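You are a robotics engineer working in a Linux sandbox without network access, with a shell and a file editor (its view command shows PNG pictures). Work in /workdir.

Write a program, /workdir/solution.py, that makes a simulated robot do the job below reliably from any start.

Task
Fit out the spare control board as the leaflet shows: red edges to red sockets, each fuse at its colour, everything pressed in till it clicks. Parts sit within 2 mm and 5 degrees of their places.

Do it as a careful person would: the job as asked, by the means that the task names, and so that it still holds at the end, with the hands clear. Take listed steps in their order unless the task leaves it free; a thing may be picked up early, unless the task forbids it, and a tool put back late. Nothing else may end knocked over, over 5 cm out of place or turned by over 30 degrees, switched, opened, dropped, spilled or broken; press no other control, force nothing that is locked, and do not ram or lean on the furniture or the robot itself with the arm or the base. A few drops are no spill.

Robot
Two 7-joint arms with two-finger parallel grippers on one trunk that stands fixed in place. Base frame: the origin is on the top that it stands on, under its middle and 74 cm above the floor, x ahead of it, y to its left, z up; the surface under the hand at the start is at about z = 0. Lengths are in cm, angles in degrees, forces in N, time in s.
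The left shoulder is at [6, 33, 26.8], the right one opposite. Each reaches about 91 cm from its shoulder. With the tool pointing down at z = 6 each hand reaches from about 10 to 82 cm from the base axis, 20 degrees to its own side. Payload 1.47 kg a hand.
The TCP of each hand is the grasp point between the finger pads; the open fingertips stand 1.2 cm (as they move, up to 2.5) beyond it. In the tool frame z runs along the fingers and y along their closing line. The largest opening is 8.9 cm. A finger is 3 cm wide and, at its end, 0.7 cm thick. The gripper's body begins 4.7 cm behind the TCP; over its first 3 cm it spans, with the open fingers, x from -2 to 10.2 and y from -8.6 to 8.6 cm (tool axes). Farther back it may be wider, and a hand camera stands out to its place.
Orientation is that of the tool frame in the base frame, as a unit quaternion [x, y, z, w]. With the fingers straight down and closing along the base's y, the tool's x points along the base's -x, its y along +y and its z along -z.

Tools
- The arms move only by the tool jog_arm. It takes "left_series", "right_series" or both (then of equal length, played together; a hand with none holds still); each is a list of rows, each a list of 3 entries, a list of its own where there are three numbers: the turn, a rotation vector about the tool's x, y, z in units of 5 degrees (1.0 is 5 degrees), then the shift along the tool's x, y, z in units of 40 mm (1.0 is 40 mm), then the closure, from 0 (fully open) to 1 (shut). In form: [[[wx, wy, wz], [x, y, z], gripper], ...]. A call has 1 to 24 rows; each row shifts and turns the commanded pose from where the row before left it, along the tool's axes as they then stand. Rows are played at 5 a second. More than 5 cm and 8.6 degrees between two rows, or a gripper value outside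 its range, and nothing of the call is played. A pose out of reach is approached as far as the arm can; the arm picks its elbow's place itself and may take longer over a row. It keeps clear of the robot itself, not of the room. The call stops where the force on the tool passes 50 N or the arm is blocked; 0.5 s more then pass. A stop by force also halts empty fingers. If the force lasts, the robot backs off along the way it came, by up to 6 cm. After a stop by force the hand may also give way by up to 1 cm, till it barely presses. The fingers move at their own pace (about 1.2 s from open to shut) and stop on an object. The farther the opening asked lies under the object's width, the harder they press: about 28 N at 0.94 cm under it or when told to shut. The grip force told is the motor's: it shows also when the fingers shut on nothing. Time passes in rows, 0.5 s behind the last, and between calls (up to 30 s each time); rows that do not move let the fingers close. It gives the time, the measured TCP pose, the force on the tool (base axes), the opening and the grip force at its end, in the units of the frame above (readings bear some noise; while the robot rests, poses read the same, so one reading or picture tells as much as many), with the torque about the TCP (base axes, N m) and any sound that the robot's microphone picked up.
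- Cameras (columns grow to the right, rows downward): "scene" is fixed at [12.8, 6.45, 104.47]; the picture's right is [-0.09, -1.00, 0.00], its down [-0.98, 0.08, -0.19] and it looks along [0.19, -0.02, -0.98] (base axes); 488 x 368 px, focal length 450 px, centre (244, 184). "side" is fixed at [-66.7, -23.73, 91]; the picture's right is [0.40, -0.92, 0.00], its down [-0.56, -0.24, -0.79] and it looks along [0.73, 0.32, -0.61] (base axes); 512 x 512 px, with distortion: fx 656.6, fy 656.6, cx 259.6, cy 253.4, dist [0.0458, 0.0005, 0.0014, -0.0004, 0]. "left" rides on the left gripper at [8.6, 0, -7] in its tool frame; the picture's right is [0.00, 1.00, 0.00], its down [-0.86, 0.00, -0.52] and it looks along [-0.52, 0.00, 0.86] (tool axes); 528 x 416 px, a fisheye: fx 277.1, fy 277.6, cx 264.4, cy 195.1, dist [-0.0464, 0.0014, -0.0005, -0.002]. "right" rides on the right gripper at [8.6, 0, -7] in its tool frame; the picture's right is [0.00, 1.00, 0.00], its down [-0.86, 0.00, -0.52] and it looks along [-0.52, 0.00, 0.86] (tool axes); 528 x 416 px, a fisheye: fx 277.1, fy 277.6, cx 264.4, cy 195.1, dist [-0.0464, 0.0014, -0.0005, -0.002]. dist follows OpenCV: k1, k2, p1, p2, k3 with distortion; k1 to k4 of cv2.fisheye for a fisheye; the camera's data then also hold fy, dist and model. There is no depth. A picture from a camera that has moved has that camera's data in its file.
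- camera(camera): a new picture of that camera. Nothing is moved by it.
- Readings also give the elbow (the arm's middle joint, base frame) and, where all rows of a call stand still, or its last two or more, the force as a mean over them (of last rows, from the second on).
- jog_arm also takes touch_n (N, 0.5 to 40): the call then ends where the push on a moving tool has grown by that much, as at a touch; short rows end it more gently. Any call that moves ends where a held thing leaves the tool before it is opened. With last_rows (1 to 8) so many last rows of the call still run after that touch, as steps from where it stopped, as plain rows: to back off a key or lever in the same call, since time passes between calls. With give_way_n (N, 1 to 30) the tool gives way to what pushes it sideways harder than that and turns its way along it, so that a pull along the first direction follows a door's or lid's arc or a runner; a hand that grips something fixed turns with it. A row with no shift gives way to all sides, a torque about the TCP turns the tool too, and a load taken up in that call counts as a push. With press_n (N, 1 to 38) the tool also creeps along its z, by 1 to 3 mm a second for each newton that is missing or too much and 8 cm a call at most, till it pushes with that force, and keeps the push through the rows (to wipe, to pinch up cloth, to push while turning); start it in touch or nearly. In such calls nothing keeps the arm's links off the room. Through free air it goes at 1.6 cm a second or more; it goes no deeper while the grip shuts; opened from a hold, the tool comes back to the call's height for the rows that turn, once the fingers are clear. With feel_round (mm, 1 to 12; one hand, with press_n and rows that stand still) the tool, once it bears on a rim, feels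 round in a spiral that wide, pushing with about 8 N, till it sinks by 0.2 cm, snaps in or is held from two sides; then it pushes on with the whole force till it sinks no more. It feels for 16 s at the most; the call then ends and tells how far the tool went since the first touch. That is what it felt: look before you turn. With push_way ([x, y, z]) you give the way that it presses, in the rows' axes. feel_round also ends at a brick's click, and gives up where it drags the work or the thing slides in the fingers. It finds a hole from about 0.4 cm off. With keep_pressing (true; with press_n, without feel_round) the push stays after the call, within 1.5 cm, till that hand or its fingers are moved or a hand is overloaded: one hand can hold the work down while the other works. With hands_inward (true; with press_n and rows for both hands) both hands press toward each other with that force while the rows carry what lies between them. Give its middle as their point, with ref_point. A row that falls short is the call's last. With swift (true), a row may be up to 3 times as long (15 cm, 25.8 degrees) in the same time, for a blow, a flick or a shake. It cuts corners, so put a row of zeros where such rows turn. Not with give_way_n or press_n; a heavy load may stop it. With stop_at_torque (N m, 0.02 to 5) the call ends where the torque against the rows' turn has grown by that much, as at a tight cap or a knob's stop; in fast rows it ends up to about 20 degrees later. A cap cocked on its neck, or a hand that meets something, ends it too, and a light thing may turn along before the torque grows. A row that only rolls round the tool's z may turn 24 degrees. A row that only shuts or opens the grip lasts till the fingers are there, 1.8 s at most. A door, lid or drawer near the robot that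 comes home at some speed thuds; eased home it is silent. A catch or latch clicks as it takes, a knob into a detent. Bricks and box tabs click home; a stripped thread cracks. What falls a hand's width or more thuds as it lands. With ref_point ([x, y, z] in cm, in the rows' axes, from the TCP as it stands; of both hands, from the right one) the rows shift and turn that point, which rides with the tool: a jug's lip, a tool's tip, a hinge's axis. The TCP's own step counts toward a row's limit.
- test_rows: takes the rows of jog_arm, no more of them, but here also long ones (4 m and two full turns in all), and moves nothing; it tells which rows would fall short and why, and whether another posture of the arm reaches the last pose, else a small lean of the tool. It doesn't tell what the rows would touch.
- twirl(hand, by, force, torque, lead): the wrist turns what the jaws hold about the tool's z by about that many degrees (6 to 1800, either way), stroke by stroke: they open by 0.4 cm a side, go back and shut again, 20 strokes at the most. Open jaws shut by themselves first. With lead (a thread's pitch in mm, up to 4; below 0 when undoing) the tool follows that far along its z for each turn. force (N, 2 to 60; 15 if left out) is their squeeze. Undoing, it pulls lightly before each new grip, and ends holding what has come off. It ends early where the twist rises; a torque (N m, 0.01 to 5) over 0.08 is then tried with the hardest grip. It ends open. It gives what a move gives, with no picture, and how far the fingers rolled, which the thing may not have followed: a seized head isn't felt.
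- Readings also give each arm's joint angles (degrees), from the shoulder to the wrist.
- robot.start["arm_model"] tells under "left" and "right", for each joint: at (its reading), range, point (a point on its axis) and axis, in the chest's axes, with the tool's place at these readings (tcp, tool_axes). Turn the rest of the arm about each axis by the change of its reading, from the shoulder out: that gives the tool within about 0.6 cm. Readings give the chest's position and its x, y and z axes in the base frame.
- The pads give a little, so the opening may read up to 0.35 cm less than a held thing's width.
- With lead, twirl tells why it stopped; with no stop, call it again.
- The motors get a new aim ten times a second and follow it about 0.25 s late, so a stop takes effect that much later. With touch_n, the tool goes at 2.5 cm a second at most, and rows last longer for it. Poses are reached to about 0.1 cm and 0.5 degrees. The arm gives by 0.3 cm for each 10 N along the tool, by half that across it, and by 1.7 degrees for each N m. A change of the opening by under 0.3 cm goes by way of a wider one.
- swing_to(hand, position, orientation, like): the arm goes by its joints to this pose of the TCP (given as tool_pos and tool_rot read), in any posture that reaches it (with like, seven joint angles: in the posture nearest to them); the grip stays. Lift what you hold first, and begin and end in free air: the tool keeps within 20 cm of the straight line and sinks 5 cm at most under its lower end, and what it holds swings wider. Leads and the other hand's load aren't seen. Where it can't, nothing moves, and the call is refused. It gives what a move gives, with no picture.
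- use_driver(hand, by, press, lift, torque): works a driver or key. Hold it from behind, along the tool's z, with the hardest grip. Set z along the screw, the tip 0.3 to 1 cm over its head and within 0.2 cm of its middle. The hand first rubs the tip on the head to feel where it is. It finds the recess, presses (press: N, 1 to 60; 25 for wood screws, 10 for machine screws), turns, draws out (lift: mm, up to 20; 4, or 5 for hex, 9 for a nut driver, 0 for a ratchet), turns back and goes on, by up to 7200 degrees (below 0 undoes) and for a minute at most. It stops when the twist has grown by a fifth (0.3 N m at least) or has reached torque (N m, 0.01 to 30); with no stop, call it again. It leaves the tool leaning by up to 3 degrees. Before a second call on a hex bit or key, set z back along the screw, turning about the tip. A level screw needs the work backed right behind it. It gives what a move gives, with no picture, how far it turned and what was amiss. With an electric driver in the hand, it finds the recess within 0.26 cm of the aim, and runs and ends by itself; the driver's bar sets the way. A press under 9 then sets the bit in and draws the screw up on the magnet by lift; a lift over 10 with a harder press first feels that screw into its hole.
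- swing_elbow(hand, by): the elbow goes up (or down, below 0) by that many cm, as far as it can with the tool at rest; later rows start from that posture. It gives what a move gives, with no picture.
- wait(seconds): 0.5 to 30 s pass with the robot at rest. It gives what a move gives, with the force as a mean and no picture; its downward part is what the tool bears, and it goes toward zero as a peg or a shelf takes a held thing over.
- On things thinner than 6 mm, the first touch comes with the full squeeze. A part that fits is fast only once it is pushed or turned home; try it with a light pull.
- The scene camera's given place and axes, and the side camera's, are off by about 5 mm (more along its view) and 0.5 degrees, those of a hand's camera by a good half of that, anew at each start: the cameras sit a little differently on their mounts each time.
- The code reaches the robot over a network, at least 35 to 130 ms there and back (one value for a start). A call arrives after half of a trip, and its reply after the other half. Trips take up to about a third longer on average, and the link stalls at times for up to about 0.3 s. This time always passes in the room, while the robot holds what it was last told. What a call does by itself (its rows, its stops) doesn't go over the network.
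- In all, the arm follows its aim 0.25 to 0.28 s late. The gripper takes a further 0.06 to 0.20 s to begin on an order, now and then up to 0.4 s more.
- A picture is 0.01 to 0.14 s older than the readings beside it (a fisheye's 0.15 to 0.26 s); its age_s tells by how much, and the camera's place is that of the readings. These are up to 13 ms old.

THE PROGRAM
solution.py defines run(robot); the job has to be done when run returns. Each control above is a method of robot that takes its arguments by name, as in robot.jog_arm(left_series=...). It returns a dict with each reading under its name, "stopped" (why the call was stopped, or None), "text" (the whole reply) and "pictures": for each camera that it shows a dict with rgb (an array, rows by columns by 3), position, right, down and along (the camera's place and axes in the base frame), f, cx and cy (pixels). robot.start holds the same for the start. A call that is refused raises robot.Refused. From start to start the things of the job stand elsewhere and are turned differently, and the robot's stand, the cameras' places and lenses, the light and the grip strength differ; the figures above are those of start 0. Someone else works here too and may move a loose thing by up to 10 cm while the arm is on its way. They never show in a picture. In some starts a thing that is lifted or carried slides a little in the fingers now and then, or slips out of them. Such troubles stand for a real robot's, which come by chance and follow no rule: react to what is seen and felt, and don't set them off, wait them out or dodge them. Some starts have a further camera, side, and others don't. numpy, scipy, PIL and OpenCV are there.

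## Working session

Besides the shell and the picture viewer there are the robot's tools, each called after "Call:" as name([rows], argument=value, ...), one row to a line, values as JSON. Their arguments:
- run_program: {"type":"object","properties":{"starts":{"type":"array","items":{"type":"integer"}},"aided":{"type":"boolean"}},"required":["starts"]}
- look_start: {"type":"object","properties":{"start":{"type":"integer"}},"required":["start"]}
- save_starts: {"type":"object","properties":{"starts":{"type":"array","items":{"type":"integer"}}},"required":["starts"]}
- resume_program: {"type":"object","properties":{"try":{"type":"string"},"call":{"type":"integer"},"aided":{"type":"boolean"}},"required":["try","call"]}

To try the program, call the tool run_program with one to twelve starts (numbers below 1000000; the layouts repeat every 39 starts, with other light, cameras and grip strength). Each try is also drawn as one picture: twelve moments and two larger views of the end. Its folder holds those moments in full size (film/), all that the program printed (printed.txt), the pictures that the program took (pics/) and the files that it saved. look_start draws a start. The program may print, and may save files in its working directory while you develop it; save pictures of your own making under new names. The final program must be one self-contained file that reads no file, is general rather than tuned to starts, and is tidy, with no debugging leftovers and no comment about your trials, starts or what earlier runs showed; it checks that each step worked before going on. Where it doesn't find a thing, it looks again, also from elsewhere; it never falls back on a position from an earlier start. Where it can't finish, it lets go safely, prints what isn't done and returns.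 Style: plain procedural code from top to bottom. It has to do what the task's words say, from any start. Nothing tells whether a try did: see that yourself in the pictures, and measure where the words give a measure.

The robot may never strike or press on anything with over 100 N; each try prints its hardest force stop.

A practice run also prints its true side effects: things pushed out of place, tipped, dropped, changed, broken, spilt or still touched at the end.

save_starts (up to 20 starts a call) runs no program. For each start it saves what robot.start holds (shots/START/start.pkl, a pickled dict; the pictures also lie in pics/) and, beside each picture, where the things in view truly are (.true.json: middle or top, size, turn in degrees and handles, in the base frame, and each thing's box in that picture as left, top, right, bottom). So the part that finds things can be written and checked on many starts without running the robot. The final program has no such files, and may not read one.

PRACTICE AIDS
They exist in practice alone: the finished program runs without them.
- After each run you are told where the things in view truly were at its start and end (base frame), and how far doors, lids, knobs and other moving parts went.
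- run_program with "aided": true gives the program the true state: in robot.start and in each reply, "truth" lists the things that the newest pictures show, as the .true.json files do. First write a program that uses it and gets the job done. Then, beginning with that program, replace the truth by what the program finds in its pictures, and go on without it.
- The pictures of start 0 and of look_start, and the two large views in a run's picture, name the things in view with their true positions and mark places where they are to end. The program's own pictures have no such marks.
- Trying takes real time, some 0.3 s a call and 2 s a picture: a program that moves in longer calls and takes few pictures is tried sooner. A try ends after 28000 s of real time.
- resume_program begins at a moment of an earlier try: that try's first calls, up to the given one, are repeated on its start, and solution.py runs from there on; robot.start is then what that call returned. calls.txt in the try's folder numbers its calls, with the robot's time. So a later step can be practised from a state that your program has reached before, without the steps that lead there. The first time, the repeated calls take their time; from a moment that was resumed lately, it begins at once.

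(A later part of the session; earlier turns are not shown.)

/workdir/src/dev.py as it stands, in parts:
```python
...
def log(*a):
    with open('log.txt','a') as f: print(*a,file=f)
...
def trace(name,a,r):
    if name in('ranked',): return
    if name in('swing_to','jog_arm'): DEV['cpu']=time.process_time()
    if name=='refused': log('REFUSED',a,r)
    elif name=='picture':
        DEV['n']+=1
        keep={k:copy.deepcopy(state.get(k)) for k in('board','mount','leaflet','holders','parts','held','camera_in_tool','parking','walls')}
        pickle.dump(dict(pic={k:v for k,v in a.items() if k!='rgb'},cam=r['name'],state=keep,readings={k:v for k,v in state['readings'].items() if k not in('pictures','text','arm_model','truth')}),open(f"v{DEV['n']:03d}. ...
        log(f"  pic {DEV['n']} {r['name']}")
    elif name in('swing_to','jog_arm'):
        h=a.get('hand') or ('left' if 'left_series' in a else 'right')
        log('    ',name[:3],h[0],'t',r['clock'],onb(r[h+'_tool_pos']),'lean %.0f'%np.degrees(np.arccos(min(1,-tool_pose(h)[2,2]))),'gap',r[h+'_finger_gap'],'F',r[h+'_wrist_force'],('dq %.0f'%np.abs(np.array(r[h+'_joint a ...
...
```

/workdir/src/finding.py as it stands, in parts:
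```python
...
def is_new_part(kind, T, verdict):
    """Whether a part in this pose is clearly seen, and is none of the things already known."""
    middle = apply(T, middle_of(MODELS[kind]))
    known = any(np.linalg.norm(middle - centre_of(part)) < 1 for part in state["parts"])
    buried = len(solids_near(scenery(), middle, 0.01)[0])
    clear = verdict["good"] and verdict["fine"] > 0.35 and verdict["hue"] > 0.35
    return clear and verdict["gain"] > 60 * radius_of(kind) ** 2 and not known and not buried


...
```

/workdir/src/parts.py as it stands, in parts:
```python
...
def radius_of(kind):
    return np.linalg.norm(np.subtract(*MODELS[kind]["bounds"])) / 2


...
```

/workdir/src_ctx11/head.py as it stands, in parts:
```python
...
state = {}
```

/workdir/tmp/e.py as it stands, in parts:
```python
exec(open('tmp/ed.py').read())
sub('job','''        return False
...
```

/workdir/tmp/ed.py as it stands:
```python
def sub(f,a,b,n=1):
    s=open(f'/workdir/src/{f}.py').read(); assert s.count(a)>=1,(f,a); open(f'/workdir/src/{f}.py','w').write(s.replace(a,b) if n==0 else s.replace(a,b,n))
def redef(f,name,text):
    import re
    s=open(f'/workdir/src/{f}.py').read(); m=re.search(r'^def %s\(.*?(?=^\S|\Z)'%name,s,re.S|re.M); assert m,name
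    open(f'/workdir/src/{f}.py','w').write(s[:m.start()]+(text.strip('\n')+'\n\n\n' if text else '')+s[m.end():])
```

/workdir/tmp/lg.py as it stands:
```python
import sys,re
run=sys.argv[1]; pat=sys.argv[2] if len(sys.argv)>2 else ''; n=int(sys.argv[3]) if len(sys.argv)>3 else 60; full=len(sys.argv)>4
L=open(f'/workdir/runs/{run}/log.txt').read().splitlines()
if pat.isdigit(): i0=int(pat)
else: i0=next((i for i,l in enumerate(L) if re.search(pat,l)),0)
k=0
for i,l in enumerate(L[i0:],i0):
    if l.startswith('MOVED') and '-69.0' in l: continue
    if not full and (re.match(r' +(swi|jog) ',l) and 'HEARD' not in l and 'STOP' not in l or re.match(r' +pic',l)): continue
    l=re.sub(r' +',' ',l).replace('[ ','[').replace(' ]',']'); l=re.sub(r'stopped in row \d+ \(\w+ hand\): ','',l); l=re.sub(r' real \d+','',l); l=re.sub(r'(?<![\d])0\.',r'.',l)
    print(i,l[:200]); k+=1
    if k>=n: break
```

```bash
cd /workdir && python tmp/lg.py 031_start25 0 245 | awk '$1<420' | grep "host module \[2\|holder score\|PLAN" | sed "s/{'left.*//" | cut -c1-200 | head -24;  python tmp/lg.py 031_start25 420 700 | grep "host module \[2\|holder score\|PLAN host" | sed "s/{'left.*//" | cut -c1-200 | head
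```

```text
43 holder score .64 [.55, .76, .61, .56] [-23.17 11.6 .01] 
44 holder score .56 [.13, .12, .11, .13] [23.6 8.76 .03] 
57  identify at [22. 9.8 1.33] [6.7 . . . . 5.5 . . .] host module [23.83 9.08 1.85] up [.05 -.02 1.] [err 9,9,1 tilt 3/3] sh .77 fi .63 hue .89 lead .50 g 639 GOOD
58  identify at [22. 8.2 1.33] [7.3 . . . . 5.9 . . .] host module [23.83 9.08 1.85] up [.05 -.02 1.] [err 9,9,1 tilt 3/3] sh .77 fi .63 hue .89 lead .50 g 639 GOOD
125 holder score .61 [.44, .5, .46, .44] [-23.15 11.6 .01] 
126 holder score .56 [.36, .36, .36, .39] [23.62 8.77 .03] 
132  identify at [22.4 7.8 1.33] [7.4 . . . . 6.1 . . .] host module [23.84 9.06 1.82] up [.05 -.01 1.] [err 10,7,-2 tilt 3/3] sh .82 fi .66 hue .89 lead .48 g 684 GOOD
133  identify at [22. 9.4 1.33] [7.4 . . . . 6. . . .] host module [23.84 9.06 1.82] up [.05 -.01 1.] [err 10,7,-2 tilt 3/3] sh .82 fi .66 hue .89 lead .48 g 684 GOOD
142  identify at [22.4 8.2 1.33] [7.8 . . . . 6.5 . . .] host module [23.84 9.06 1.82] up [.05 -.02 1.] [err 10,6,-1 tilt 3/3] sh .87 fi .63 hue .85 lead .43 g 507 GOOD
189 holder score .61 [.61, .7, .61, .59] [-23.18 11.69 .01] 
190 holder score .57 [.39, .37, .37, .45] [23.66 8.77 .03] 
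197  identify at [22. 9.4 1.33] [6.9 . . . . 5.8 . . .] host module [23.84 9.07 1.8] up [.05 -.02 1.] [err 10,7,-3 tilt 3/3] sh .83 fi .72 hue .85 lead .46 g 501 GOOD
205  identify at [22.4 7.8 1.33] [7. . . . . 6.1 . . .] host module [23.84 9.07 1.83] up [.05 -.01 1.] [err 10,8,0 tilt 3/3] sh .87 fi .65 hue .85 lead .46 g 537 GOOD
206  identify at [22. 9.4 1.33] [7.1 . . . . 6.2 . . .] host module [23.84 9.07 1.83] up [.05 -.01 1.] [err 10,8,0 tilt 3/3] sh .87 fi .65 hue .85 lead .46 g 537 GOOD
239  identify at [21.6 9.8 1.33] [5.4 . . . . 4.3 . . .] host module [23.82 9.06 1.85] up [.05 -.02 1.] [err 8,6,1 tilt 3/3] sh .71 fi .56 hue .87 lead .55 g 318 GOOD
240  identify at [22.4 7.4 1.33] [5.9 . . . . 4.8 . . .] host module [23.82 9.06 1.85] up [.05 -.02 1.] [err 8,6,1 tilt 3/3] sh .71 fi .56 hue .87 lead .55 g 318 GOOD
245 PLAN axis driver [1.46 -14.94 1.12] up [. . 1.] [err 3,-1,-1 tilt 0/0] FIT right cost .86 grip 1,0 bite .72 tip [. .79 1.7] lean -15 -> -15 to [-5.7 2.5 1.8]
256 PLAN axis driver [-11.07 15.77 1.11] up [-. . 1.] [err 4,-1,-1 tilt 0/0] FIT right cost 1.76 grip 1,0 bite .83 tip [. -.5 1.38] lean -5 -> -5 to [-5.7 2.5 1.8]
291 PLAN axis driver [-26.43 8.13 1.7] up [-.01 -. 1.] [err 4,4,-1 tilt 0/0] FIT left cost 1.06 grip 1,0 bite .55 tip [. .27 1.72] lean 4 -> 4 to [-3.6 2.5 1.8]
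330 PLAN axis driver [-33.1 3.66 1.08] up [.01 . 1.] [err 3,8,-3 tilt 1/0] FIT left cost .80 grip 1,0 bite .55 tip [. .69 1.7] lean 3 -> 3 to [-1.5 2.5 1.8]
370 PLAN axis driver [9.22 -9.93 1.1] up [-.01 -. 1.] [err 8,0,-4 tilt 0/0] FIT right cost 1.14 grip 1,0 bite .55 tip [. .39 1.7] lean 3 -> 3 to [.6 2.5 1.8]
412 PLAN extruder driver [-23.17 1.15 1.1] up [.01 . 1.] [err 5,-1,-2 tilt 0/0] FIT left cost 1.03 grip 1,0 bite .54 tip [. .26 1.66] lean -1 -> -1 to [2.7 2.5 1.8]
732  identify at [21.6 9. 1.33] [5.1 . . . . 3.9 . . .] host module [23.61 9.16 1.11] up [-.22 -.12 .97] [err -13,16,-73 tilt 14/3] sh .37 fi -.05 hue .87 lead .56 g 390 bad
733  identify at [22. 7.4 1.33] [5.1 . . . . 3.9 . . .] host module [23.78 9.03 1.83] up [.06 -.02 1.] [err 4,3,0 tilt 3/3] sh .67 fi .74 hue .89 lead .56 g 835 GOOD
734  refit host module [23.78 9.03 1.83] up [.05 -.02 1.] [err 4,3,0 tilt 3/3] moved [-. -. . -.12 .14 -.01] sh .67 fi .74 hue .89 lead .56 g 834 GOOD
809 PLAN host module [23.78 9.03 1.83] up [.05 -.02 1.] [err 4,3,0 tilt 3/3] FIT left cost .97 grip 1,0 bite .76 tip [. -.02 1.34] lean -3 -> 0 to [-3.9 -2.6 1.8]
818  refit host module [23.8 9.01 1.84] up [.03 -.01 1.] [err 6,1,1 tilt 2/3] moved [-.05 -.02 .01 -.96 .8 -.28] sh .71 fi .59 hue .90 lead .58 g 319 GOOD
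821  refit host module [23.79 9. 1.85] up [.03 -.01 1.] [err 5,1,2 tilt 2/3] moved [. .01 .01 -.07 .32 .06] sh .72 fi .52 hue .89 lead .45 g 312 GOOD
```

```bash
cd /workdir && cat > tmp/g1.py <<'E'
import re,glob,collections,numpy as np
R={'axis driver':1.67,'extruder driver':1.67,'red fuse':1.33,'blue fuse':1.33,'yellow fuse':1.33,'terminal block':1.73,'radio module':1.88,'host module':3.55,'fan bridge':6.6}
D=collections.defaultdict(list)
for f in sorted(glob.glob('/workdir/runs/0[23]*/log.txt')):
    run=f.split('/')[-2]
    if int(run[:3])<25 or run=='031_start67': continue
    for l in open(f):
        m=re.search(r'identify at .*\] (\w+ \w+) \[.*?\] up \[.*?\] (\[err (.*?) tilt (\d+)/(\d+)\])? ?sh (\S+) fi (\S+) hue (\S+) lead (\S+) g (\S+) GOOD',l)
        if m and float(m[7])>.35 and float(m[8])>.35:
            ok=bool(m[2]) and np.linalg.norm(eval(m[3]))<45
            D[m[1].split()[-1]].append((ok,float(m[10])/R[m[1]]**2,float(m[6]),float(m[7]),float(m[8]),run))
for k,v in D.items():
    t=np.array([x[1] for x in v if x[0]]); print(k,len(t),'true g/r2 pct',np.percentile(t,[0,2,5,10,50]).round(),'false n',sum(not x[0] for x in v))
    print('   false',[(round(x[1]),x[2],x[3],x[4]) for x in sorted(v,key=lambda x:x[1]) if not x[0] and x[1]<70][:14])
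    print('   true low',[(round(x[1]),x[2],x[3],x[4],x[5][4:]) for x in sorted(v,key=lambda x:x[1]) if x[0] and x[1]<60][:14])
E
python tmp/g1.py | cut -c1-520
```

```text
bridge 56 true g/r2 pct [ 96. 100. 102. 104. 124.] false n 0
   false []
   true low []
module 159 true g/r2 pct [ 25.  41.  50.  56. 129.] false n 9
   false [(7, 0.83, 0.59, 0.92), (11, 0.87, 0.73, 0.9), (40, 0.64, 0.38, 0.4), (56, 0.73, 0.5, 0.77), (66, 0.75, 0.38, 0.77), (67, 0.84, 0.67, 0.39)]
   true low [(25, 0.71, 0.56, 0.87, 'start25'), (25, 0.71, 0.56, 0.87, 'start25'), (40, 0.83, 0.72, 0.85, 'start25'), (40, 0.87, 0.63, 0.85, 'start25'), (43, 0.87, 0.65, 0.85, 'start25'), (43, 0.87, 0.65, 0.85, 'start25'), (48, 0.76, 0.66, 0.9, 'start25'), (48, 0.76, 0.65, 0.9, 'start25'), (50, 0.75, 0.66, 0.89, 'start25'), (50, 0.75, 0.66, 0.89, 'start25'), (50, 0.73, 0.64, 0.9, 'start25'), (50, 0.73, 0.64, 0.9, 'start25'), (51, 0.77, 0.63, 0.89, 'start25'), (51, 0.77, 0.63, 0.89, 'start25')]
fuse 176 true g/r2 pct [ 89. 116. 140. 162. 275.] false n 6
   false [(53, 0.76, 0.58, 0.64)]
   true low []
driver 240 true g/r2 pct [ 56.  99. 115. 132. 290.] false n 16
   false [(0, 0.74, 0.81, 0.5), (8, 0.74, 0.43, 0.5), (62, 0.52, 0.39, 0.93)]
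   true low [(56, 0.93, 0.75, 0.92, 'start33')]
block 43 true g/r2 pct [102. 117. 169. 177. 258.] false n 1
   false [(61, 0.62, 0.45, 0.93)]
   true low []
```

```bash
cd /workdir && python - <<'E'
exec(open('tmp/ed.py').read())
sub('finding','verdict["gain"] > 60 * radius_of(kind) ** 2 and','verdict["gain"] > min(60 * radius_of(kind) ** 2, 250) and')
sub('dev',"    if name in('ranked',): return\n","    if name in('ranked',): return\n    if name=='picture' and state['readings']['clock']>1700: raise RuntimeError('dev time cap')\n")
E
python mk.py && python tmp/lint.py; cat mk.py; du -sh runs; df -h /workdir | tail -1
```

```text
2799 lines
unused top run
UNDEFINED jog step
UNDEFINED jog rest
UNDEFINED creep step
UNDEFINED creep touch_n
UNDEFINED creep rest
keys once ['_series', 'push_way', 'rest', 'press_n', 'red hole']
import sys,re
FILES='head geom models arm motion vision views search parts grasp plan finding job'.split()
final='final' in sys.argv
src=''.join(open(f'/workdir/src/{f}.py').read().rstrip()+'\n\n\n' for f in FILES+([] if final else ['dev']+sys.argv[1:]))
if final: src=re.sub(r'^ *trace\(.*\)\n','',src,flags=re.M).rstrip()+'\n'
open('/workdir/solution.py','w').write(src); compile(src,'s','exec'); print(len(src.splitlines()),'lines')
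2.9G	runs
/dev/vda        252G  4.5G   77G   6% /
```

Call:
run_program(starts=[5,67,44,73,40,45,41,64,51,69,50,76], aided=true)

```text
start 5: the program crashed; ended at 1721 s after 824 calls; force stops 0; side effects: cb terminal is still touched; picture: runs/032_start5/film.png
truly, at the start (base frame, cm): axis driver middle [54.8, 20.0, 1.1], turned -21.0 degrees; axis driver middle [50.7, 51.0, 1.1], turned 1.0 degrees; axis driver middle [34.9, -2.0, 1.1], turned -104.0 degrees; axis driver middle [45.6, 11.6, 1.1], turned -99.0 degrees; extruder driver middle [32.4, 31.3, 1.1], turned 162.0 degrees; blade fuse middle [18.8, 5.5, 0.9], turned -57.0 degrees; blade fuse middle [8.8, 3.4, 0.5], turned -179.0 degrees; blade fuse middle [25.5, -10.0, 0.3], turned 60.0 degrees; host module middle [23.3, -1.6, 1.3], turned -165.0 degrees; radio module middle [14.2, -6.0, 1.3], turned 133.0 degrees; terminal block middle [26.5, 19.9, 1.1], turned 121.0 degrees; fan bridge middle [19.9, 26.9, 2.0], turned -40.0 degrees; leaflet middle [51.8, -9.2, 13.3], turned -136.0 degrees; driver holder middle [51.3, 30.1, 0.7], turned -135.0 degrees; module holder middle [17.2, 2.8, 0.7], turned -134.0 degrees
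truly, at the end (base frame, cm): axis driver middle [38.7, 17.5, 2.9], turned -135.0 degrees; axis driver middle [37.2, 16.0, 2.9], turned -135.0 degrees; axis driver middle [40.2, 19.0, 2.9], turned -135.0 degrees; axis driver middle [35.7, 14.5, 2.9], turned -135.0 degrees; extruder driver middle [34.2, 13.0, 2.9], turned -135.0 degrees; blade fuse middle [29.4, 12.9, 2.6], turned -135.0 degrees; blade fuse middle [28.3, 14.0, 2.6], turned 45.0 degrees; blade fuse middle [27.2, 15.2, 2.6], turned -135.0 degrees; host module middle [23.3, -1.6, 1.3], turned -165.0 degrees; radio module middle [14.2, -6.0, 1.3], turned 133.0 degrees; terminal block middle [31.8, 10.4, 4.0], turned -157.0 degrees; fan bridge middle [19.9, 26.9, 2.0], turned -40.0 degrees; module holder middle [17.2, 2.8, 0.7], turned -134.0 degrees; leaflet middle [51.8, -9.2, 13.3], turned -136.0 degrees; driver holder middle [51.3, 30.1, 0.7], turned -135.0 degrees
Traceback (most recent call last):
  File "solution.py", line 2795, in run
    try: _run(Wrapped())
         ~~~~^^^^^^^^^^^
  File "solution.py", line 2707, in run
    if not fit_part(*step):
           ~~~~~~~~^^^^^^^
  File "solution.py", line 2662, in fit_part
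    if advance(part, place, rim):
       ~~~~~~~^^^^^^^^^^^^^^^^^^
  File "solution.py", line 2642, in advance
    return carry(moved, move, rim)
  File "solution.py", line 2620, in carry
    elif insert(part, move, rim):
         ~~~~~~^^^^^^^^^^^^^^^^^
  File "solution.py", line 2480, in insert
    goal = aim_at_seat(part, move)
  File "solution.py", line 2440, in aim_at_seat
    view = look(move["hand"])
  File "solution.py", line 1012, in look
    trace("picture", picture, view)
    ~~~~~^^^^^^^^^^^^^^^^^^^^^^^^^^
  File "solution.py", line 2733, in trace
    if name=='picture' and state['readings']['clock']>1700: raise RuntimeError('dev time cap')
                                                            ^^^^^^^^^^^^^^^^^^^^^^^^^^^^^^^^^^
RuntimeError: dev time cap

start 67: the program ran to its end; ended at 868 s after 507 calls; force stops 0; side effects: none; picture: runs/032_start67/film.png
truly, at the start (base frame, cm): axis driver middle [44.4, 27.1, 1.1], turned -120.0 degrees; axis driver middle [23.6, 30.7, 1.1], turned -51.0 degrees; axis driver middle [21.8, 26.6, 1.1], turned 50.0 degrees; axis driver middle [27.6, 50.3, 1.1], turned -53.0 degrees; extruder driver middle [17.3, 24.3, 1.1], turned -174.0 degrees; blade fuse middle [20.5, 3.1, 0.3], turned 111.0 degrees; blade fuse middle [18.0, -2.2, 0.3], turned 42.0 degrees; blade fuse middle [27.5, 7.3, 1.5], turned 139.0 degrees; host module middle [50.7, -9.5, 1.0], turned 22.0 degrees; radio module middle [14.2, 14.3, 0.7], turned 117.0 degrees; terminal block middle [24.2, 13.1, 1.1], turned -42.0 degrees; fan bridge middle [44.9, 10.3, 2.0], turned 155.0 degrees; driver holder middle [35.0, 37.5, 0.7], turned -90.0 degrees; module holder middle [35.0, -5.5, 0.7], turned -90.0 degrees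; leaflet middle [63.4, 16.0, 13.3], turned -90.0 degrees
truly, at the end (base frame, cm): axis driver middle [35.0, 19.7, 2.9], turned -90.0 degrees; axis driver middle [35.0, 21.8, 2.9], turned -90.0 degrees; axis driver middle [35.0, 15.5, 2.9], turned -90.0 degrees; axis driver middle [35.0, 17.6, 2.9], turned -90.0 degrees; extruder driver middle [35.0, 13.4, 2.9], turned -90.0 degrees; blade fuse middle [31.7, 9.8, 2.6], turned 90.0 degrees; blade fuse middle [30.1, 9.9, 2.6], turned 90.0 degrees; blade fuse middle [28.5, 10.0, 2.7], turned 90.0 degrees; host module middle [29.9, 20.0, 2.8], turned -90.0 degrees; radio module middle [30.0, 14.4, 2.5], turned -90.0 degrees; terminal block middle [35.2, 9.8, 2.7], turned -90.0 degrees; fan bridge middle [35.0, 17.6, 3.7], turned -90.0 degrees; guide wheel middle [33.5, -50.0, 0.5], turned -90.0 degrees; round spacer middle [39.5, -62.0, 0.5], turned -90.0 degrees; guide wheel middle [33.5, -62.0, 0.5], turned -90.0 degrees; slotted rail middle [46.0, -67.0, 1.0], turned -90.0 degrees
All parts are fitted.

start 44: the program ran to its end; ended at 1094 s after 611 calls; force stops 0; side effects: none; picture: runs/032_start44/film.png
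truly, at the start (base frame, cm): axis driver middle [54.8, 20.0, 1.1], turned -21.0 degrees; axis driver middle [50.7, 51.0, 1.1], turned 1.0 degrees; axis driver middle [34.9, -2.0, 1.1], turned -104.0 degrees; axis driver middle [45.6, 11.6, 1.1], turned -99.0 degrees; extruder driver middle [32.4, 31.3, 1.1], turned 162.0 degrees; blade fuse middle [18.8, 5.5, 0.9], turned -57.0 degrees; blade fuse middle [8.8, 3.4, 0.5], turned -179.0 degrees; blade fuse middle [25.5, -10.0, 0.3], turned 60.0 degrees; host module middle [23.3, -1.6, 1.3], turned -165.0 degrees; radio module middle [14.2, -6.0, 1.3], turned 133.0 degrees; terminal block middle [26.5, 19.9, 1.1], turned 121.0 degrees; fan bridge middle [19.9, 26.9, 2.0], turned -40.0 degrees; leaflet middle [51.8, -9.2, 13.3], turned -136.0 degrees; driver holder middle [51.3, 30.1, 0.7], turned -135.0 degrees; module holder middle [17.2, 2.8, 0.7], turned -134.0 degrees
truly, at the end (base frame, cm): axis driver middle [37.2, 16.0, 2.9], turned -135.0 degrees; axis driver middle [38.7, 17.5, 2.9], turned -135.0 degrees; axis driver middle [40.2, 19.0, 2.9], turned -135.0 degrees; axis driver middle [35.7, 14.5, 2.9], turned -135.0 degrees; extruder driver middle [34.2, 13.0, 2.9], turned -135.0 degrees; blade fuse middle [29.5, 12.9, 2.6], turned 44.0 degrees; blade fuse middle [28.3, 14.0, 2.6], turned 45.0 degrees; blade fuse middle [27.2, 15.2, 2.6], turned 44.0 degrees; host module middle [35.3, 21.3, 2.9], turned -135.0 degrees; radio module middle [31.3, 17.4, 2.5], turned -134.0 degrees; terminal block middle [31.8, 10.3, 2.7], turned -135.0 degrees; fan bridge middle [37.2, 16.0, 3.7], turned 45.0 degrees; leaflet middle [51.8, -9.2, 13.3], turned -136.0 degrees
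All parts are fitted.

start 73: the program ran to its end; ended at 1002 s after 577 calls; force stops 0; side effects: none; picture: runs/032_start73/film.png
truly, at the start (base frame, cm): axis driver middle [49.2, 10.6, 1.1], turned -5.0 degrees; axis driver middle [47.7, 27.7, 1.7], turned 82.0 degrees; axis driver middle [42.4, 43.7, 1.1], turned -38.0 degrees; axis driver middle [62.8, 38.7, 1.1], turned 146.0 degrees; extruder driver middle [65.0, 29.8, 1.1], turned -13.0 degrees; blade fuse middle [11.5, -1.3, 0.3], turned 98.0 degrees; blade fuse middle [8.0, -6.5, 0.3], turned 158.0 degrees; blade fuse middle [20.3, -5.4, 0.9], turned -41.0 degrees; host module middle [25.0, 10.4, 1.3], turned -136.0 degrees; radio module middle [19.1, -11.2, 1.3], turned 19.0 degrees; terminal block middle [39.5, 11.4, 1.1], turned -124.0 degrees; fan bridge middle [27.5, 32.4, 2.0], turned -61.0 degrees; leaflet middle [56.5, -3.6, 13.3], turned -137.0 degrees; driver holder middle [51.1, 28.9, 0.7], turned -141.0 degrees; module holder middle [19.5, -5.6, 0.7], turned -159.0 degrees
truly, at the end (base frame, cm): axis driver middle [37.2, 16.0, 2.9], turned -135.0 degrees; axis driver middle [38.7, 17.5, 2.9], turned -135.0 degrees; axis driver middle [35.7, 14.5, 2.9], turned -135.0 degrees; extruder driver middle [34.2, 13.0, 2.9], turned -135.0 degrees; blade fuse middle [29.5, 12.9, 2.7], turned 45.0 degrees; blade fuse middle [28.3, 14.0, 2.6], turned 45.0 degrees; blade fuse middle [27.2, 15.2, 2.6], turned -135.0 degrees; host module middle [35.3, 21.3, 2.9], turned -135.0 degrees; radio module middle [31.4, 17.3, 2.5], turned -135.0 degrees; terminal block middle [31.8, 10.3, 2.7], turned -135.0 degrees; fan bridge middle [37.2, 16.0, 3.7], turned 45.0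 degrees; leaflet middle [56.5, -3.6, 13.3], turned -137.0 degrees; module holder middle [20.0, -5.3, 0.7], turned -153.0 degrees
All parts are fitted.

start 40: the program ran to its end; ended at 879 s after 483 calls; force stops 0; side effects: none; picture: runs/032_start40/film.png
truly, at the start (base frame, cm): axis driver middle [64.6, 31.7, 1.1], turned -46.0 degrees; axis driver middle [47.6, 25.4, 1.7], turned -48.0 degrees; axis driver middle [55.3, 43.6, 1.1], turned -27.0 degrees; axis driver middle [25.2, 27.2, 1.1], turned -15.0 degrees; extruder driver middle [48.9, 39.3, 1.1], turned -62.0 degrees; blade fuse middle [15.7, -7.9, 0.7], turned 11.0 degrees; blade fuse middle [8.1, 5.4, 0.3], turned 19.0 degrees; blade fuse middle [13.0, 11.5, 0.3], turned 7.0 degrees; host module middle [23.0, 17.4, 1.1], turned 25.0 degrees; radio module middle [23.9, -14.6, 0.7], turned -4.0 degrees; terminal block middle [10.8, 20.3, 1.1], turned 134.0 degrees; fan bridge middle [34.5, 29.0, 2.0], turned 50.0 degrees; leaflet middle [54.8, -1.9, 13.3], turned -142.0 degrees; module holder middle [20.9, -0.4, 0.7], turned -135.0 degrees; driver holder middle [54.1, 25.8, 0.7], turned -132.0 degrees
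truly, at the end (base frame, cm): axis driver middle [38.7, 17.5, 2.9], turned -135.0 degrees; axis driver middle [35.7, 14.5, 2.9], turned -135.0 degrees; axis driver middle [37.2, 16.0, 2.9], turned -135.0 degrees; axis driver middle [40.2, 19.0, 2.9], turned -135.0 degrees; extruder driver middle [34.2, 13.0, 2.9], turned -135.0 degrees; blade fuse middle [29.5, 12.9, 2.6], turned -135.0 degrees; blade fuse middle [28.3, 14.0, 2.6], turned -134.0 degrees; blade fuse middle [27.1, 15.1, 2.6], turned 45.0 degrees; host module middle [35.2, 21.3, 2.9], turned -135.0 degrees; radio module middle [31.4, 17.3, 2.5], turned -135.0 degrees; terminal block middle [31.8, 10.3, 2.7], turned -135.0 degrees; fan bridge middle [37.2, 16.0, 3.7], turned 45.0 degrees; leaflet middle [54.8, -1.9, 13.3], turned -142.0 degrees; module holder middle [20.9, -0.3, 0.7], turned -135.0 degrees
All parts are fitted.

start 45: the program ran to its end; ended at 1016 s after 566 calls; force stops 0; side effects: none; picture: runs/032_start45/film.png
truly, at the start (base frame, cm): axis driver middle [42.3, 11.0, 1.1], turned 178.0 degrees; axis driver middle [63.0, 27.5, 1.1], turned 38.0 degrees; axis driver middle [38.4, 25.5, 1.7], turned 58.0 degrees; axis driver middle [28.1, -6.2, 1.1], turned 108.0 degrees; extruder driver middle [32.4, 27.4, 1.1], turned -65.0 degrees; blade fuse middle [20.9, 2.2, 0.9], turned 65.0 degrees; blade fuse middle [30.0, -2.1, 0.3], turned 5.0 degrees; blade fuse middle [5.4, 20.1, 0.3], turned -91.0 degrees; host module middle [24.4, 9.0, 1.6], turned -124.0 degrees; radio module middle [18.0, 25.5, 0.7], turned 175.0 degrees; terminal block middle [28.8, -13.2, 1.1], turned 34.0 degrees; fan bridge middle [48.6, 13.1, 2.0], turned 144.0 degrees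; leaflet middle [56.1, -5.2, 13.3], turned -135.0 degrees; driver holder middle [51.3, 30.1, 0.7], turned -135.0 degrees; module holder middle [20.1, 1.0, 0.7], turned -129.0 degrees
truly, at the end (base frame, cm): axis driver middle [40.2, 19.0, 2.9], turned -134.0 degrees; axis driver middle [37.2, 16.0, 2.9], turned -134.0 degrees; axis driver middle [35.7, 14.5, 2.9], turned -135.0 degrees; axis driver middle [38.7, 17.5, 2.9], turned -135.0 degrees; extruder driver middle [34.2, 13.0, 2.9], turned -135.0 degrees; blade fuse middle [29.5, 12.9, 2.6], turned 46.0 degrees; blade fuse middle [28.3, 14.0, 2.6], turned -135.0 degrees; blade fuse middle [27.2, 15.2, 2.6], turned 46.0 degrees; host module middle [35.3, 21.3, 2.9], turned -134.0 degrees; radio module middle [31.4, 17.3, 2.5], turned -135.0 degrees; terminal block middle [31.8, 10.3, 2.7], turned -134.0 degrees; fan bridge middle [37.2, 16.0, 3.7], turned 45.0 degrees; leaflet middle [56.1, -5.2, 13.3], turned -135.0 degrees; module holder middle [20.1, 1.0, 0.7], turned -129.0 degrees
All parts are fitted.

start 41: the program ran to its end; ended at 926 s after 512 calls; force stops 0; side effects: none; picture: runs/032_start41/film.png
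truly, at the start (base frame, cm): axis driver middle [54.4, 18.3, 1.1], turned 34.0 degrees; axis driver middle [35.3, 32.7, 1.1], turned -123.0 degrees; axis driver middle [57.3, 34.2, 0.7], turned 15.0 degrees; axis driver middle [40.0, 5.5, 1.1], turned 170.0 degrees; extruder driver middle [29.6, 27.4, 1.1], turned -131.0 degrees; blade fuse middle [23.8, -7.6, 0.3], turned -105.0 degrees; blade fuse middle [17.3, -13.9, 0.3], turned -43.0 degrees; blade fuse middle [22.8, -11.7, 0.3], turned 75.0 degrees; host module middle [30.2, -5.2, 1.0], turned 83.0 degrees; radio module middle [10.4, 7.3, 0.7], turned -155.0 degrees; terminal block middle [27.0, -16.9, 1.1], turned -149.0 degrees; fan bridge middle [17.3, 17.3, 2.0], turned 157.0 degrees; leaflet middle [53.3, -3.6, 13.3], turned -135.0 degrees; driver holder middle [47.7, 26.5, 0.7], turned -135.0 degrees; module holder middle [17.3, -3.9, 0.7], turned -135.0 degrees
truly, at the end (base frame, cm): axis driver middle [35.1, 13.9, 2.9], turned -135.0 degrees; axis driver middle [33.7, 12.4, 2.9], turned -135.0 degrees; axis driver middle [32.2, 11.0, 2.9], turned -135.0 degrees; axis driver middle [36.6, 15.4, 2.9], turned -135.0 degrees; extruder driver middle [30.7, 9.5, 2.9], turned -135.0 degrees; blade fuse middle [25.9, 9.4, 2.6], turned 45.0 degrees; blade fuse middle [24.8, 10.5, 2.6], turned -135.0 degrees; blade fuse middle [23.7, 11.6, 2.6], turned -135.0 degrees; host module middle [31.7, 17.8, 2.8], turned -135.0 degrees; radio module middle [27.8, 13.8, 2.5], turned -135.0 degrees; terminal block middle [28.3, 6.8, 2.7], turned -135.0 degrees; fan bridge middle [33.7, 12.4, 3.7], turned 45.0 degrees; leaflet middle [53.3, -3.6, 13.3], turned -135.0 degrees; module holder middle [17.3, -3.9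, 0.7], turned -135.0 degrees
All parts are fitted.

start 64: the program ran to its end; ended at 1304 s after 710 calls; force stops 0; side effects: none; picture: runs/032_start64/film.png
truly, at the start (base frame, cm): axis driver middle [53.2, 30.5, 1.1], turned -145.0 degrees; axis driver middle [46.3, 6.3, 1.1], turned 150.0 degrees; axis driver middle [15.7, 19.1, 1.1], turned 84.0 degrees; axis driver middle [51.7, 22.6, 1.7], turned -39.0 degrees; extruder driver middle [44.5, 25.2, 1.1], turned -66.0 degrees; blade fuse middle [13.8, 23.9, 0.3], turned 44.0 degrees; blade fuse middle [6.5, 17.7, 0.3], turned 47.0 degrees; blade fuse middle [11.6, 13.8, 0.3], turned -98.0 degrees; host module middle [16.9, -13.6, 1.8], turned 59.0 degrees; radio module middle [29.0, -1.1, 0.7], turned -7.0 degrees; terminal block middle [2.9, 10.4, 1.1], turned 22.0 degrees; fan bridge middle [37.8, -1.4, 2.0], turned -138.0 degrees; leaflet middle [49.1, -12.3, 13.3], turned -135.0 degrees; driver holder middle [52.0, 17.8, 0.7], turned -140.0 degrees
truly, at the end (base frame, cm): axis driver middle [31.6, 10.4, 2.9], turned -135.0 degrees; axis driver middle [33.1, 11.9, 2.9], turned -135.0 degrees; axis driver middle [28.6, 7.4, 2.9], turned -135.0 degrees; axis driver middle [30.1, 8.9, 2.9], turned -135.0 degrees; extruder driver middle [27.2, 5.9, 2.9], turned -135.0 degrees; blade fuse middle [22.3, 5.8, 2.6], turned 44.0 degrees; blade fuse middle [21.3, 7.0, 2.6], turned -135.0 degrees; blade fuse middle [20.1, 8.1, 2.6], turned -135.0 degrees; host module middle [28.2, 14.2, 2.8], turned -135.0 degrees; radio module middle [24.2, 10.3, 2.5], turned -135.0 degrees; terminal block middle [24.7, 3.3, 2.7], turned -135.0 degrees; fan bridge middle [30.1, 8.9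, 3.7], turned 45.0 degrees; leaflet middle [49.1, -12.3, 13.3], turned -135.0 degrees; module holder middle [16.8, -13.3, 0.7], turned -152.0 degrees
All parts are fitted.

start 51: the program ran to its end; ended at 1433 s after 821 calls; force stops 0; side effects: none; picture: runs/032_start51/film.png
truly, at the start (base frame, cm): axis driver middle [4.3, 47.7, 1.1], turned -133.0 degrees; axis driver middle [15.3, 11.4, 1.7], turned 134.0 degrees; axis driver middle [28.7, 33.5, 1.1], turned 89.0 degrees; axis driver middle [27.7, 45.9, 1.1], turned -46.0 degrees; extruder driver middle [11.9, 39.7, 0.7], turned 29.0 degrees; blade fuse middle [7.4, -11.7, 0.3], turned -36.0 degrees; blade fuse middle [24.5, -5.8, 1.2], turned -110.0 degrees; host module middle [28.5, 7.3, 1.0], turned 65.0 degrees; radio module middle [25.2, 18.5, 1.0], turned 83.0 degrees; terminal block middle [-0.7, 17.4, 1.1], turned 2.0 degrees; fan bridge middle [32.4, 21.2, 2.0], turned -112.0 degrees; leaflet middle [48.4, 21.0, 13.3], turned -90.0 degrees; driver holder middle [20.0, 42.5, 0.7], turned -90.0 degrees; module holder middle [20.0, -0.5, 0.7], turned -90.0 degrees
truly, at the end (base frame, cm): axis driver middle [20.0, 24.7, 2.9], turned -90.0 degrees; axis driver middle [20.0, 26.8, 2.9], turned -90.0 degrees; axis driver middle [20.0, 22.6, 2.9], turned -91.0 degrees; axis driver middle [20.0, 20.5, 2.9], turned -90.0 degrees; blade fuse middle [16.7, 15.0, 2.6], turned -90.0 degrees; blade fuse middle [15.1, 15.0, 2.7], turned 89.0 degrees; blade fuse middle [13.5, 15.0, 2.7], turned -84.0 degrees; host module middle [14.9, 25.0, 2.8], turned -90.0 degrees; radio module middle [14.9, 19.4, 2.5], turned -90.0 degrees; terminal block middle [20.2, 14.8,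 2.7], turned -90.0 degrees; fan bridge middle [20.0, 22.6, 3.7], turned -90.0 degrees; leaflet middle [48.4, 21.0, 13.3], turned -90.0 degrees; driver holder middle [20.0, 42.5, 0.7], turned -90.0 degrees; guide wheel middle [18.5, -45.0, 0.5], turned -90.0 degrees; leaflet middle [45.8, -69.0, 13.3], turned -90.0 degrees; round spacer middle [24.5, -57.0, 0.5], turned -90.0 degrees
All parts are fitted.

start 69: the program ran to its end; ended at 930 s after 515 calls; force stops 0; side effects: none; picture: runs/032_start69/film.png
truly, at the start (base frame, cm): axis driver middle [20.5, 29.2, 1.0], turned -18.0 degrees; axis driver middle [22.1, 19.3, 1.1], turned -50.0 degrees; axis driver middle [47.6, 42.0, 1.1], turned 140.0 degrees; axis driver middle [35.5, 33.2, 1.1], turned -7.0 degrees; extruder driver middle [40.8, 28.2, 1.1], turned -54.0 degrees; blade fuse middle [44.2, -8.3, 0.3], turned -84.0 degrees; blade fuse middle [19.6, -14.5, 0.3], turned -75.0 degrees; blade fuse middle [25.0, -6.0, 0.3], turned -13.0 degrees; host module middle [14.3, 19.3, 1.0], turned -64.0 degrees; radio module middle [44.4, 14.3, 0.7], turned -88.0 degrees; terminal block middle [45.8, -1.4, 1.1], turned 0.0 degrees; fan bridge middle [45.4, 8.5, 2.0], turned 2.0 degrees; leaflet middle [63.4, 16.0, 13.3], turned -90.0 degrees; module holder middle [35.0, -5.5, 0.7], turned -90.0 degrees; driver holder middle [25.3, 41.0, 0.7], turned -92.0 degrees
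truly, at the end (base frame, cm): axis driver middle [35.0, 19.7, 2.9], turned -90.0 degrees; axis driver middle [35.0, 21.8, 2.9], turned -90.0 degrees; axis driver middle [35.0, 15.5, 2.9], turned -90.0 degrees; axis driver middle [35.0, 17.6, 2.9], turned -91.0 degrees; extruder driver middle [35.0, 13.4, 2.9], turned -90.0 degrees; blade fuse middle [31.7, 9.8, 2.6], turned 90.0 degrees; blade fuse middle [30.1, 10.0, 2.6], turned 90.0 degrees; blade fuse middle [28.5, 9.8, 2.6], turned -90.0 degrees; host module middle [29.9, 20.0, 2.9], turned -89.0 degrees; radio module middle [29.9, 14.4, 2.5], turned -90.0 degrees; terminal block middle [35.2, 9.8, 2.7], turned -90.0 degrees; fan bridge middle [35.0, 17.6, 3.7], turned 90.0 degrees; guide wheel middle [33.5, -50.0, 0.5], turned -90.0 degrees; round spacer middle [39.5, -62.0, 0.5], turned -90.0 degrees; guide wheel middle [33.5, -62.0, 0.5], turned -90.0 degrees; slotted rail middle [46.0, -67.0, 1.0], turned -90.0 degrees
All parts are fitted.

start 50: the program ran to its end; ended at 889 s after 507 calls; force stops 0; side effects: none; picture: runs/032_start50/film.png
truly, at the start (base frame, cm): axis driver middle [58.6, 22.4, 1.1], turned -89.0 degrees; axis driver middle [43.1, 10.7, 1.1], turned 156.0 degrees; axis driver middle [15.3, 25.8, 1.1], turned -102.0 degrees; axis driver middle [33.1, -6.1, 1.1], turned 176.0 degrees; extruder driver middle [27.4, 30.0, 1.1], turned 130.0 degrees; blade fuse middle [10.5, 17.1, 0.3], turned 179.0 degrees; blade fuse middle [16.2, 9.8, 0.3], turned 20.0 degrees; blade fuse middle [25.5, 18.6, 0.5], turned -9.0 degrees; host module middle [23.9, 23.2, 1.0], turned -83.0 degrees; radio module middle [28.2, -2.2, 1.0], turned -156.0 degrees;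 terminal block middle [27.8, -17.5, 1.1], turned -90.0 degrees; fan bridge middle [53.2, 14.0, 2.0], turned 60.0 degrees; driver holder middle [51.3, 30.1, 0.7], turned -135.0 degrees; leaflet middle [59.0, -1.8, 13.3], turned -134.0 degrees; module holder middle [20.9, -0.4, 0.7], turned -135.0 degrees
truly, at the end (base frame, cm): axis driver middle [38.7, 17.5, 2.9], turned -135.0 degrees; axis driver middle [37.2, 16.0, 2.9], turned -135.0 degrees; axis driver middle [40.2, 19.0, 2.9], turned -135.0 degrees; axis driver middle [35.7, 14.5, 2.9], turned -135.0 degrees; extruder driver middle [34.2, 13.0, 2.9], turned -135.0 degrees; blade fuse middle [29.5, 12.9, 2.6], turned 45.0 degrees; blade fuse middle [28.3, 14.0, 2.6], turned -135.0 degrees; blade fuse middle [27.2, 15.2, 2.6], turned 45.0 degrees; host module middle [35.3, 21.3, 2.8], turned -135.0 degrees; radio module middle [31.3, 17.3, 2.5], turned -135.0 degrees; terminal block middle [31.8, 10.3, 2.7], turned -135.0 degrees; fan bridge middle [37.2, 16.0, 3.7], turned 45.0 degrees; leaflet middle [59.0, -1.8, 13.3], turned -134.0 degrees; module holder middle [20.9, -0.4, 0.7], turned -135.0 degrees
All parts are fitted.

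start 76: the program ran to its end; ended at 985 s after 539 calls; force stops 0; side effects: none; picture: runs/032_start76/film.png
truly, at the start (base frame, cm): axis driver middle [28.7, 31.5, 0.7], turned 122.0 degrees; axis driver middle [46.1, 49.2, 1.1], turned 162.0 degrees; axis driver middle [45.0, 15.7, 1.1], turned -119.0 degrees; axis driver middle [45.0, 4.6, 1.1], turned -102.0 degrees; extruder driver middle [42.2, 9.6, 0.7], turned -169.0 degrees; blade fuse middle [40.8, 3.8, 0.3], turned -105.0 degrees; blade fuse middle [45.8, -8.3, 0.3], turned -60.0 degrees; blade fuse middle [29.2, -1.6, 0.9], turned 136.0 degrees; host module middle [18.7, 21.4, 1.0], turned 125.0 degrees; radio module middle [24.7, 12.5, 1.0], turned -110.0 degrees; terminal block middle [23.4, -2.8, 1.1], turned 171.0 degrees; fan bridge middle [46.1, 34.9, 2.0], turned 85.0 degrees; module holder middle [34.9, -5.0, 0.7], turned -78.0 degrees; driver holder middle [25.9, 41.1, 0.7], turned -68.0 degrees; leaflet middle [62.8, 15.7, 13.3], turned -91.0 degrees
truly, at the end (base frame, cm): axis driver middle [35.0, 21.8, 2.9], turned -90.0 degrees; axis driver middle [35.0, 15.5, 2.9], turned -91.0 degrees; axis driver middle [35.0, 19.7, 2.9], turned -90.0 degrees; axis driver middle [35.0, 17.6, 2.9], turned -90.0 degrees; extruder driver middle [35.0, 13.4, 2.9], turned -90.0 degrees; blade fuse middle [31.7, 9.9, 2.6], turned -90.0 degrees; blade fuse middle [30.1, 9.9, 2.7], turned 90.0 degrees; blade fuse middle [28.5, 9.9, 2.7], turned 90.0 degrees; host module middle [29.9, 20.0, 2.9], turned -90.0 degrees; radio module middle [29.9, 14.4, 2.5], turned -91.0 degrees; terminal block middle [35.2, 9.8, 2.7], turned -90.0 degrees; fan bridge middle [35.0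, 17.6, 3.7], turned 90.0 degrees; guide wheel middle [33.5, -50.0, 0.5], turned -90.0 degrees; round spacer middle [39.5, -62.0, 0.5], turned -90.0 degrees; guide wheel middle [33.5, -62.0, 0.5], turned -90.0 degrees; slotted rail middle [46.0, -67.0, 1.0], turned -90.0 degrees
All parts are fitted.
```

```bash
cd /workdir; python tmp/lg.py 032_start51 0 2000 | grep "PLAN\|SEATED\|sits\|SHOVE\|MISHAP" | sed 's/\[err[^]]*\]//' | cut -c1-150 | tail -42; echo; n=$(grep -n "SEATED? yellow" runs/032_start51/log.txt | tail -1 | cut -d: -f1); python tmp/lg.py 032_start51 $((n-36)) 40 f | grep -v " pic\| swi" | cut -c1-190 | head -32
```

```text
239 PLAN axis driver [-26.6 -13.19 1.03] up [. -. 1.]  down left cost 6.06 grip 1,1 bite .70 tip [.39 . 1.86] lean -25 -> -25 to [-33.2 -9.8 -.01]
261 PLAN axis driver [-33.17 -9.79 1.12] up [. . 1.]  FIT left cost 1.75 grip 1,0 bite .54 tip [. .28 1.79] lean -25 -> -25 to [-3.6 2.5 1.8]
294 SEATED? axis driver [-3.6 2.53 2.89] up [.02 -. 1.]  sh .85 fi .73 hue .94 lead .61 g 182 GOOD
296  sits [. .03 -.] 1.0
304 PLAN axis driver [-12.41 11.17 1.06] up [-. . 1.]  FIT right cost 1.64 grip 1,0 bite .54 tip [. -.05 1.76] lean -7 -> -7 to [-1.5 2.5 1.8]
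347 SEATED? axis driver [-1.54 2.52 2.89] up [.05 -.02 1.]  sh .84 fi .63 hue .93 lead .79 g 164 GOOD
349  sits [-.04 .02 .] 3.3
360 PLAN axis driver [-24.84 10.26 1.1] up [-. -.01 1.]  FIT left cost 1.60 grip 1,0 bite .57 tip [. -.92 2.07] lean -25 -> -25 to [.6 2.5 1.8]
398 SEATED? axis driver [.62 2.51 2.89] up [.03 -. 1.]  sh .86 fi .67 hue .93 lead .68 g 195 GOOD
400  sits [.02 .01 -.] 1.7
475 PLAN extruder driver [-18.55 -5.62 .74] up [-.98 -. -.17]  HAND left cost 10.79 grip 0,1 bite .18 tip [-.63 . .74] lean 55 | right cost 1.29 grip 
536 SEATED? extruder driver [2.7 2.51 2.9] up [.05 -.02 1.]  sh .93 fi .63 hue .93 lead .76 g 213 GOOD
538  sits [. .01 .01] 2.8
550 PLAN red fuse [16.43 -8.64 .28] up [.01 1. .]  down right cost 12.58 grip 1,0 bite .25 tip [. .55 .44] lean -25 -> -25 to [33.45 14.68 .3]
572 PLAN red fuse [33.96 15.43 .37] up [-. 1. -.]  HAND left cost 4.17 grip 1,0 bite .35 tip [. -.11 -.51] lean 0 | right cost .78 grip 1,1 bite .49 t
637 SEATED? red fuse [6.12 -.85 2.65] up [.02 . 1.]  sh .74 fi .48 hue .95 lead .00 g 78 GOOD
639  sits [-.08 -.05 -.] 1.2
640 PLAN blue fuse [32.72 -10.09 .35] up [-. -1. -.1]  down left cost 11.35 grip 1,0 bite .26 tip [. -.32 2.19] lean -10 -> -15 to [31.68 13.3 .3]
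669 PLAN blue fuse [31.56 14.13 .45] up [-. -1. -.]  HAND left cost 4.28 grip 1,0 bite .35 tip [. .14 -.5] lean -1 | right cost 1.32 grip 1,1 bite .44
727 SEATED? blue fuse [6.07 -2.37 2.66] up [. -. 1.]  sh .85 fi .52 hue .95 lead .00 g 136 GOOD
729  sits [-.13 .03 .] .1
730 PLAN yellow fuse [26.89 7.01 1.24] up [.16 .89 .42]  FIT right cost 6.94 grip 1,0 bite .16 tip [. -.47 2.81] lean -10 -> 62 to [6.2 -4. 1.75]
764 SEATED? yellow fuse [6.12 -4.09 2.65] up [.01 .01 1.]  sh .84 fi .65 hue .95 lead .00 g 126 GOOD
766  sits [-.08 -.09 -.] .6
767 PLAN terminal block [3.64 -18.23 1.12] up [. .02 1.]  FIT left cost 3.84 grip 1,1 bite .83 tip [-.52 . 1.63] lean 15 -> 15 to [6.3 2.7 1.57]
815 SEATED? terminal block [6.32 2.69 2.69] up [-.01 .01 1.]  sh .85 fi .63 hue .95 lead .00 g 77 GOOD
817  sits [.02 -.01 -.] 1.0
818 PLAN radio module [2.6 7.73 1.16] up [-. .71 .71]  FIT left cost 6.30 grip 1,0 bite .24 tip [. .77 1.16] lean 40 -> -5 to [1.7 -2.6 1.8]
869 PLAN radio module [9.14 19.61 .84] up [.13 .01 -.99]  down left cost 16.57 grip 0,1 bite .36 tip [-.24 . 1.11] lean -2 -> 5 to [32.8 16.6 1.48]
897 PLAN radio module [32.78 16.61 .83] up [. -. -1.]  down left cost 14.69 grip 0,0 bite .33 tip [. -. .18] lean 50 -> -40 to [34.53 17.56 1.46]
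923 PLAN radio module [35.14 17.86 1.49] up [-. 1. -.]  down right cost 10.60 grip 0,0 bite .52 tip [. -.12 1.51] lean -35 -> 55 to [37.6 1. .06]
956 PLAN radio module [35.12 18.46 .81] up [-. . -1.]  down right cost 15.07 grip 0,0 bite .32 tip [. .12 .44] lean -35 -> 55 to [34.53 17.56 1.46]
979 PLAN radio module [35.17 17.67 1.33] up [. 1. .]  down right cost 10.68 grip 0,0 bite .53 tip [. .18 1.23] lean 49 -> -41 to [38.8 16.6 .07]
1008 PLAN radio module [38.78 16.61 .75] up [-. -.01 1.]  FIT right cost 4.54 grip 1,0 bite .22 tip [. -1.25 1.76] lean -25 -> -25 to [1.7 -2.6 1.8]
1044 SEATED? radio module [1.66 -2.62 2.53] up [.01 .01 1.]  sh .83 fi .76 hue .70 lead .75 g 192 GOOD
1046  sits [-.04 -.02 .02] .7
1047 PLAN host module [13.87 11.03 1.06] up [-. . 1.]  FIT right cost 2.65 grip 1,0 bite .60 tip [. -1.01 2.11] lean -35 -> -35 to [-3.9 -2.6 1.8]
1083 SEATED? host module [-3.93 -2.58 2.86] up [-. -. 1.]  sh .65 fi .72 hue .90 lead .79 g 604 GOOD
1085  sits [-.03 .02 .01] .3
1086 PLAN fan bridge [-.15 14.9 1.99] up [-. -. 1.]  FIT right cost 1.20 grip 1,1 bite 1.16 tip [.17 . 1.94] lean 15 -> 15 to [-1.5 2.5 1.58]
1119 SEATED? fan bridge [-1.51 2.5 3.62] up [-. -. 1.]  sh .63 fi .38 hue .82 lead .00 g 682 GOOD
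1121  sits [.01 -. .05] .3

729  sits [-.13 .03 .] .1
730 PLAN yellow fuse [26.89 7.01 1.24] up [.16 .89 .42] [err -3,5,-1 tilt 65/62] FIT right cost 6.94 grip 1,0 bite .16 tip [. -.47 2.81] lean -10 -> 62 to [6.2 -4. 1.75]
735  jog r t 953.1 [24.98 5.52 9.51] lean 10 gap 2.68 F [.3, .2, -.6]
736  jog r t 954.3 [25.11 5.44 8.07] lean 10 gap 2.68 F [-.2, -.1, .0]
738  refit yellow fuse [26.86 6.97 1.3] up [.16 .89 .42] [err -6,1,4 tilt 65/62] moved [-.05 .02 .06 .04 .06 -1.15] sh .73 fi .53 hue .95 lead .00 g 66 GOOD
739  jog r t 957.2 [25.46 5.28 5.07] lean 10 gap 2.68 F [.6, -.2, 1.3]
741  refit yellow fuse [26.86 6.98 1.3] up [.16 .89 .43] [err -6,2,5 tilt 65/62] moved [.01 . . -.11 .48 .15] sh .68 fi .44 hue .95 lead .00 g 36 GOOD
742  jog r t 959.8 [25.76 5.25 4.04] lean 10 gap 2.68 F [.0, .3, .1]
743  at grasp tool off [.08 -.01 -.14 -.14 .07 -.28]
744  jog r t 961.0 [25.74 5.26 4.08] lean 10 gap 1.89 F [1.0, 1.2, .8]
745  jog r t 963.7 [24.92 5.6 8.83] lean 10 gap 1.89 F [.2, -.1, -.1]
748  jog r t 968.6 [6.21 -2.32 8.48] lean 62 gap 1.89 F [-.3, -.3, .0]
750  held change [-. . .01 .13 -.3 -.03] slid .00 sh .75 fi .34 hue .95 lead .00 g 84 GOOD was [err 2,1,14 tilt 0/2] now [err 1,0,14 tilt 0/2]
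751  over seat: tool off [.08 .02 2.9 .37 -.16 .22] board seen [-.07 .06 .02 .01 .01 -.05]
752  jog r t 971.3 [6.08 -2.37 6.65] lean 62 gap 1.89 F [-.4, .3, .2]
754  held change [-. . . .15 .03 -.1] slid .00 sh .72 fi .43 hue .95 lead .00 g 75 GOOD was [err 4,-4,11 tilt 0/3] now [err 3,-4,10 tilt 0/3]
755  over seat: tool off [-.11 -.02 1.04 -.09 .16 .42] board seen [-.04 .04 .03 . .03 -.03]
756  jog r t 973.5 [6.26 -2.32 6.53] lean 62 gap 1.89 F [.3, .6, .5]
757  jog r t 974.3 [6.17 -2.39 6.51] lean 62 gap 1.89 F [-.4, .3, .1]
758  at grasp tool off [-.01 -.03 .79 -.08 .04 -.15]
759  jog r t 977.0 [6.12 -2.34 5.85] lean 62 gap 1.89 F [.1, .2, .5] STOP touch HEARD snap
760  pushed tool off [-.06 .02 .13 .08 .02 .26]
761  jog r t 978.6 [6.12 -2.34 5.86] lean 62 gap 2.35 F [.2, .0, .0]
762  jog r t 981.2 [6.22 -2.29 10.79] lean 62 gap 2.35 F [-1.1, .7, -.4]
764 SEATED? yellow fuse [6.12 -4.09 2.65] up [.01 .01 1.] [err 0,-5,-7 tilt 1/2] sh .84 fi .65 hue .95 lead .00 g 126 GOOD
765  off seat .12 .00 6.4
766  sits [-.08 -.09 -.] .6
767 PLAN terminal block [3.64 -18.23 1.12] up [. .02 1.] [err -8,0,-1 tilt 1/0] FIT left cost 3.84 grip 1,1 bite .83 tip [-.52 . 1.63] lean 15 -> 15 to [6.3 2.7 1.57]
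```

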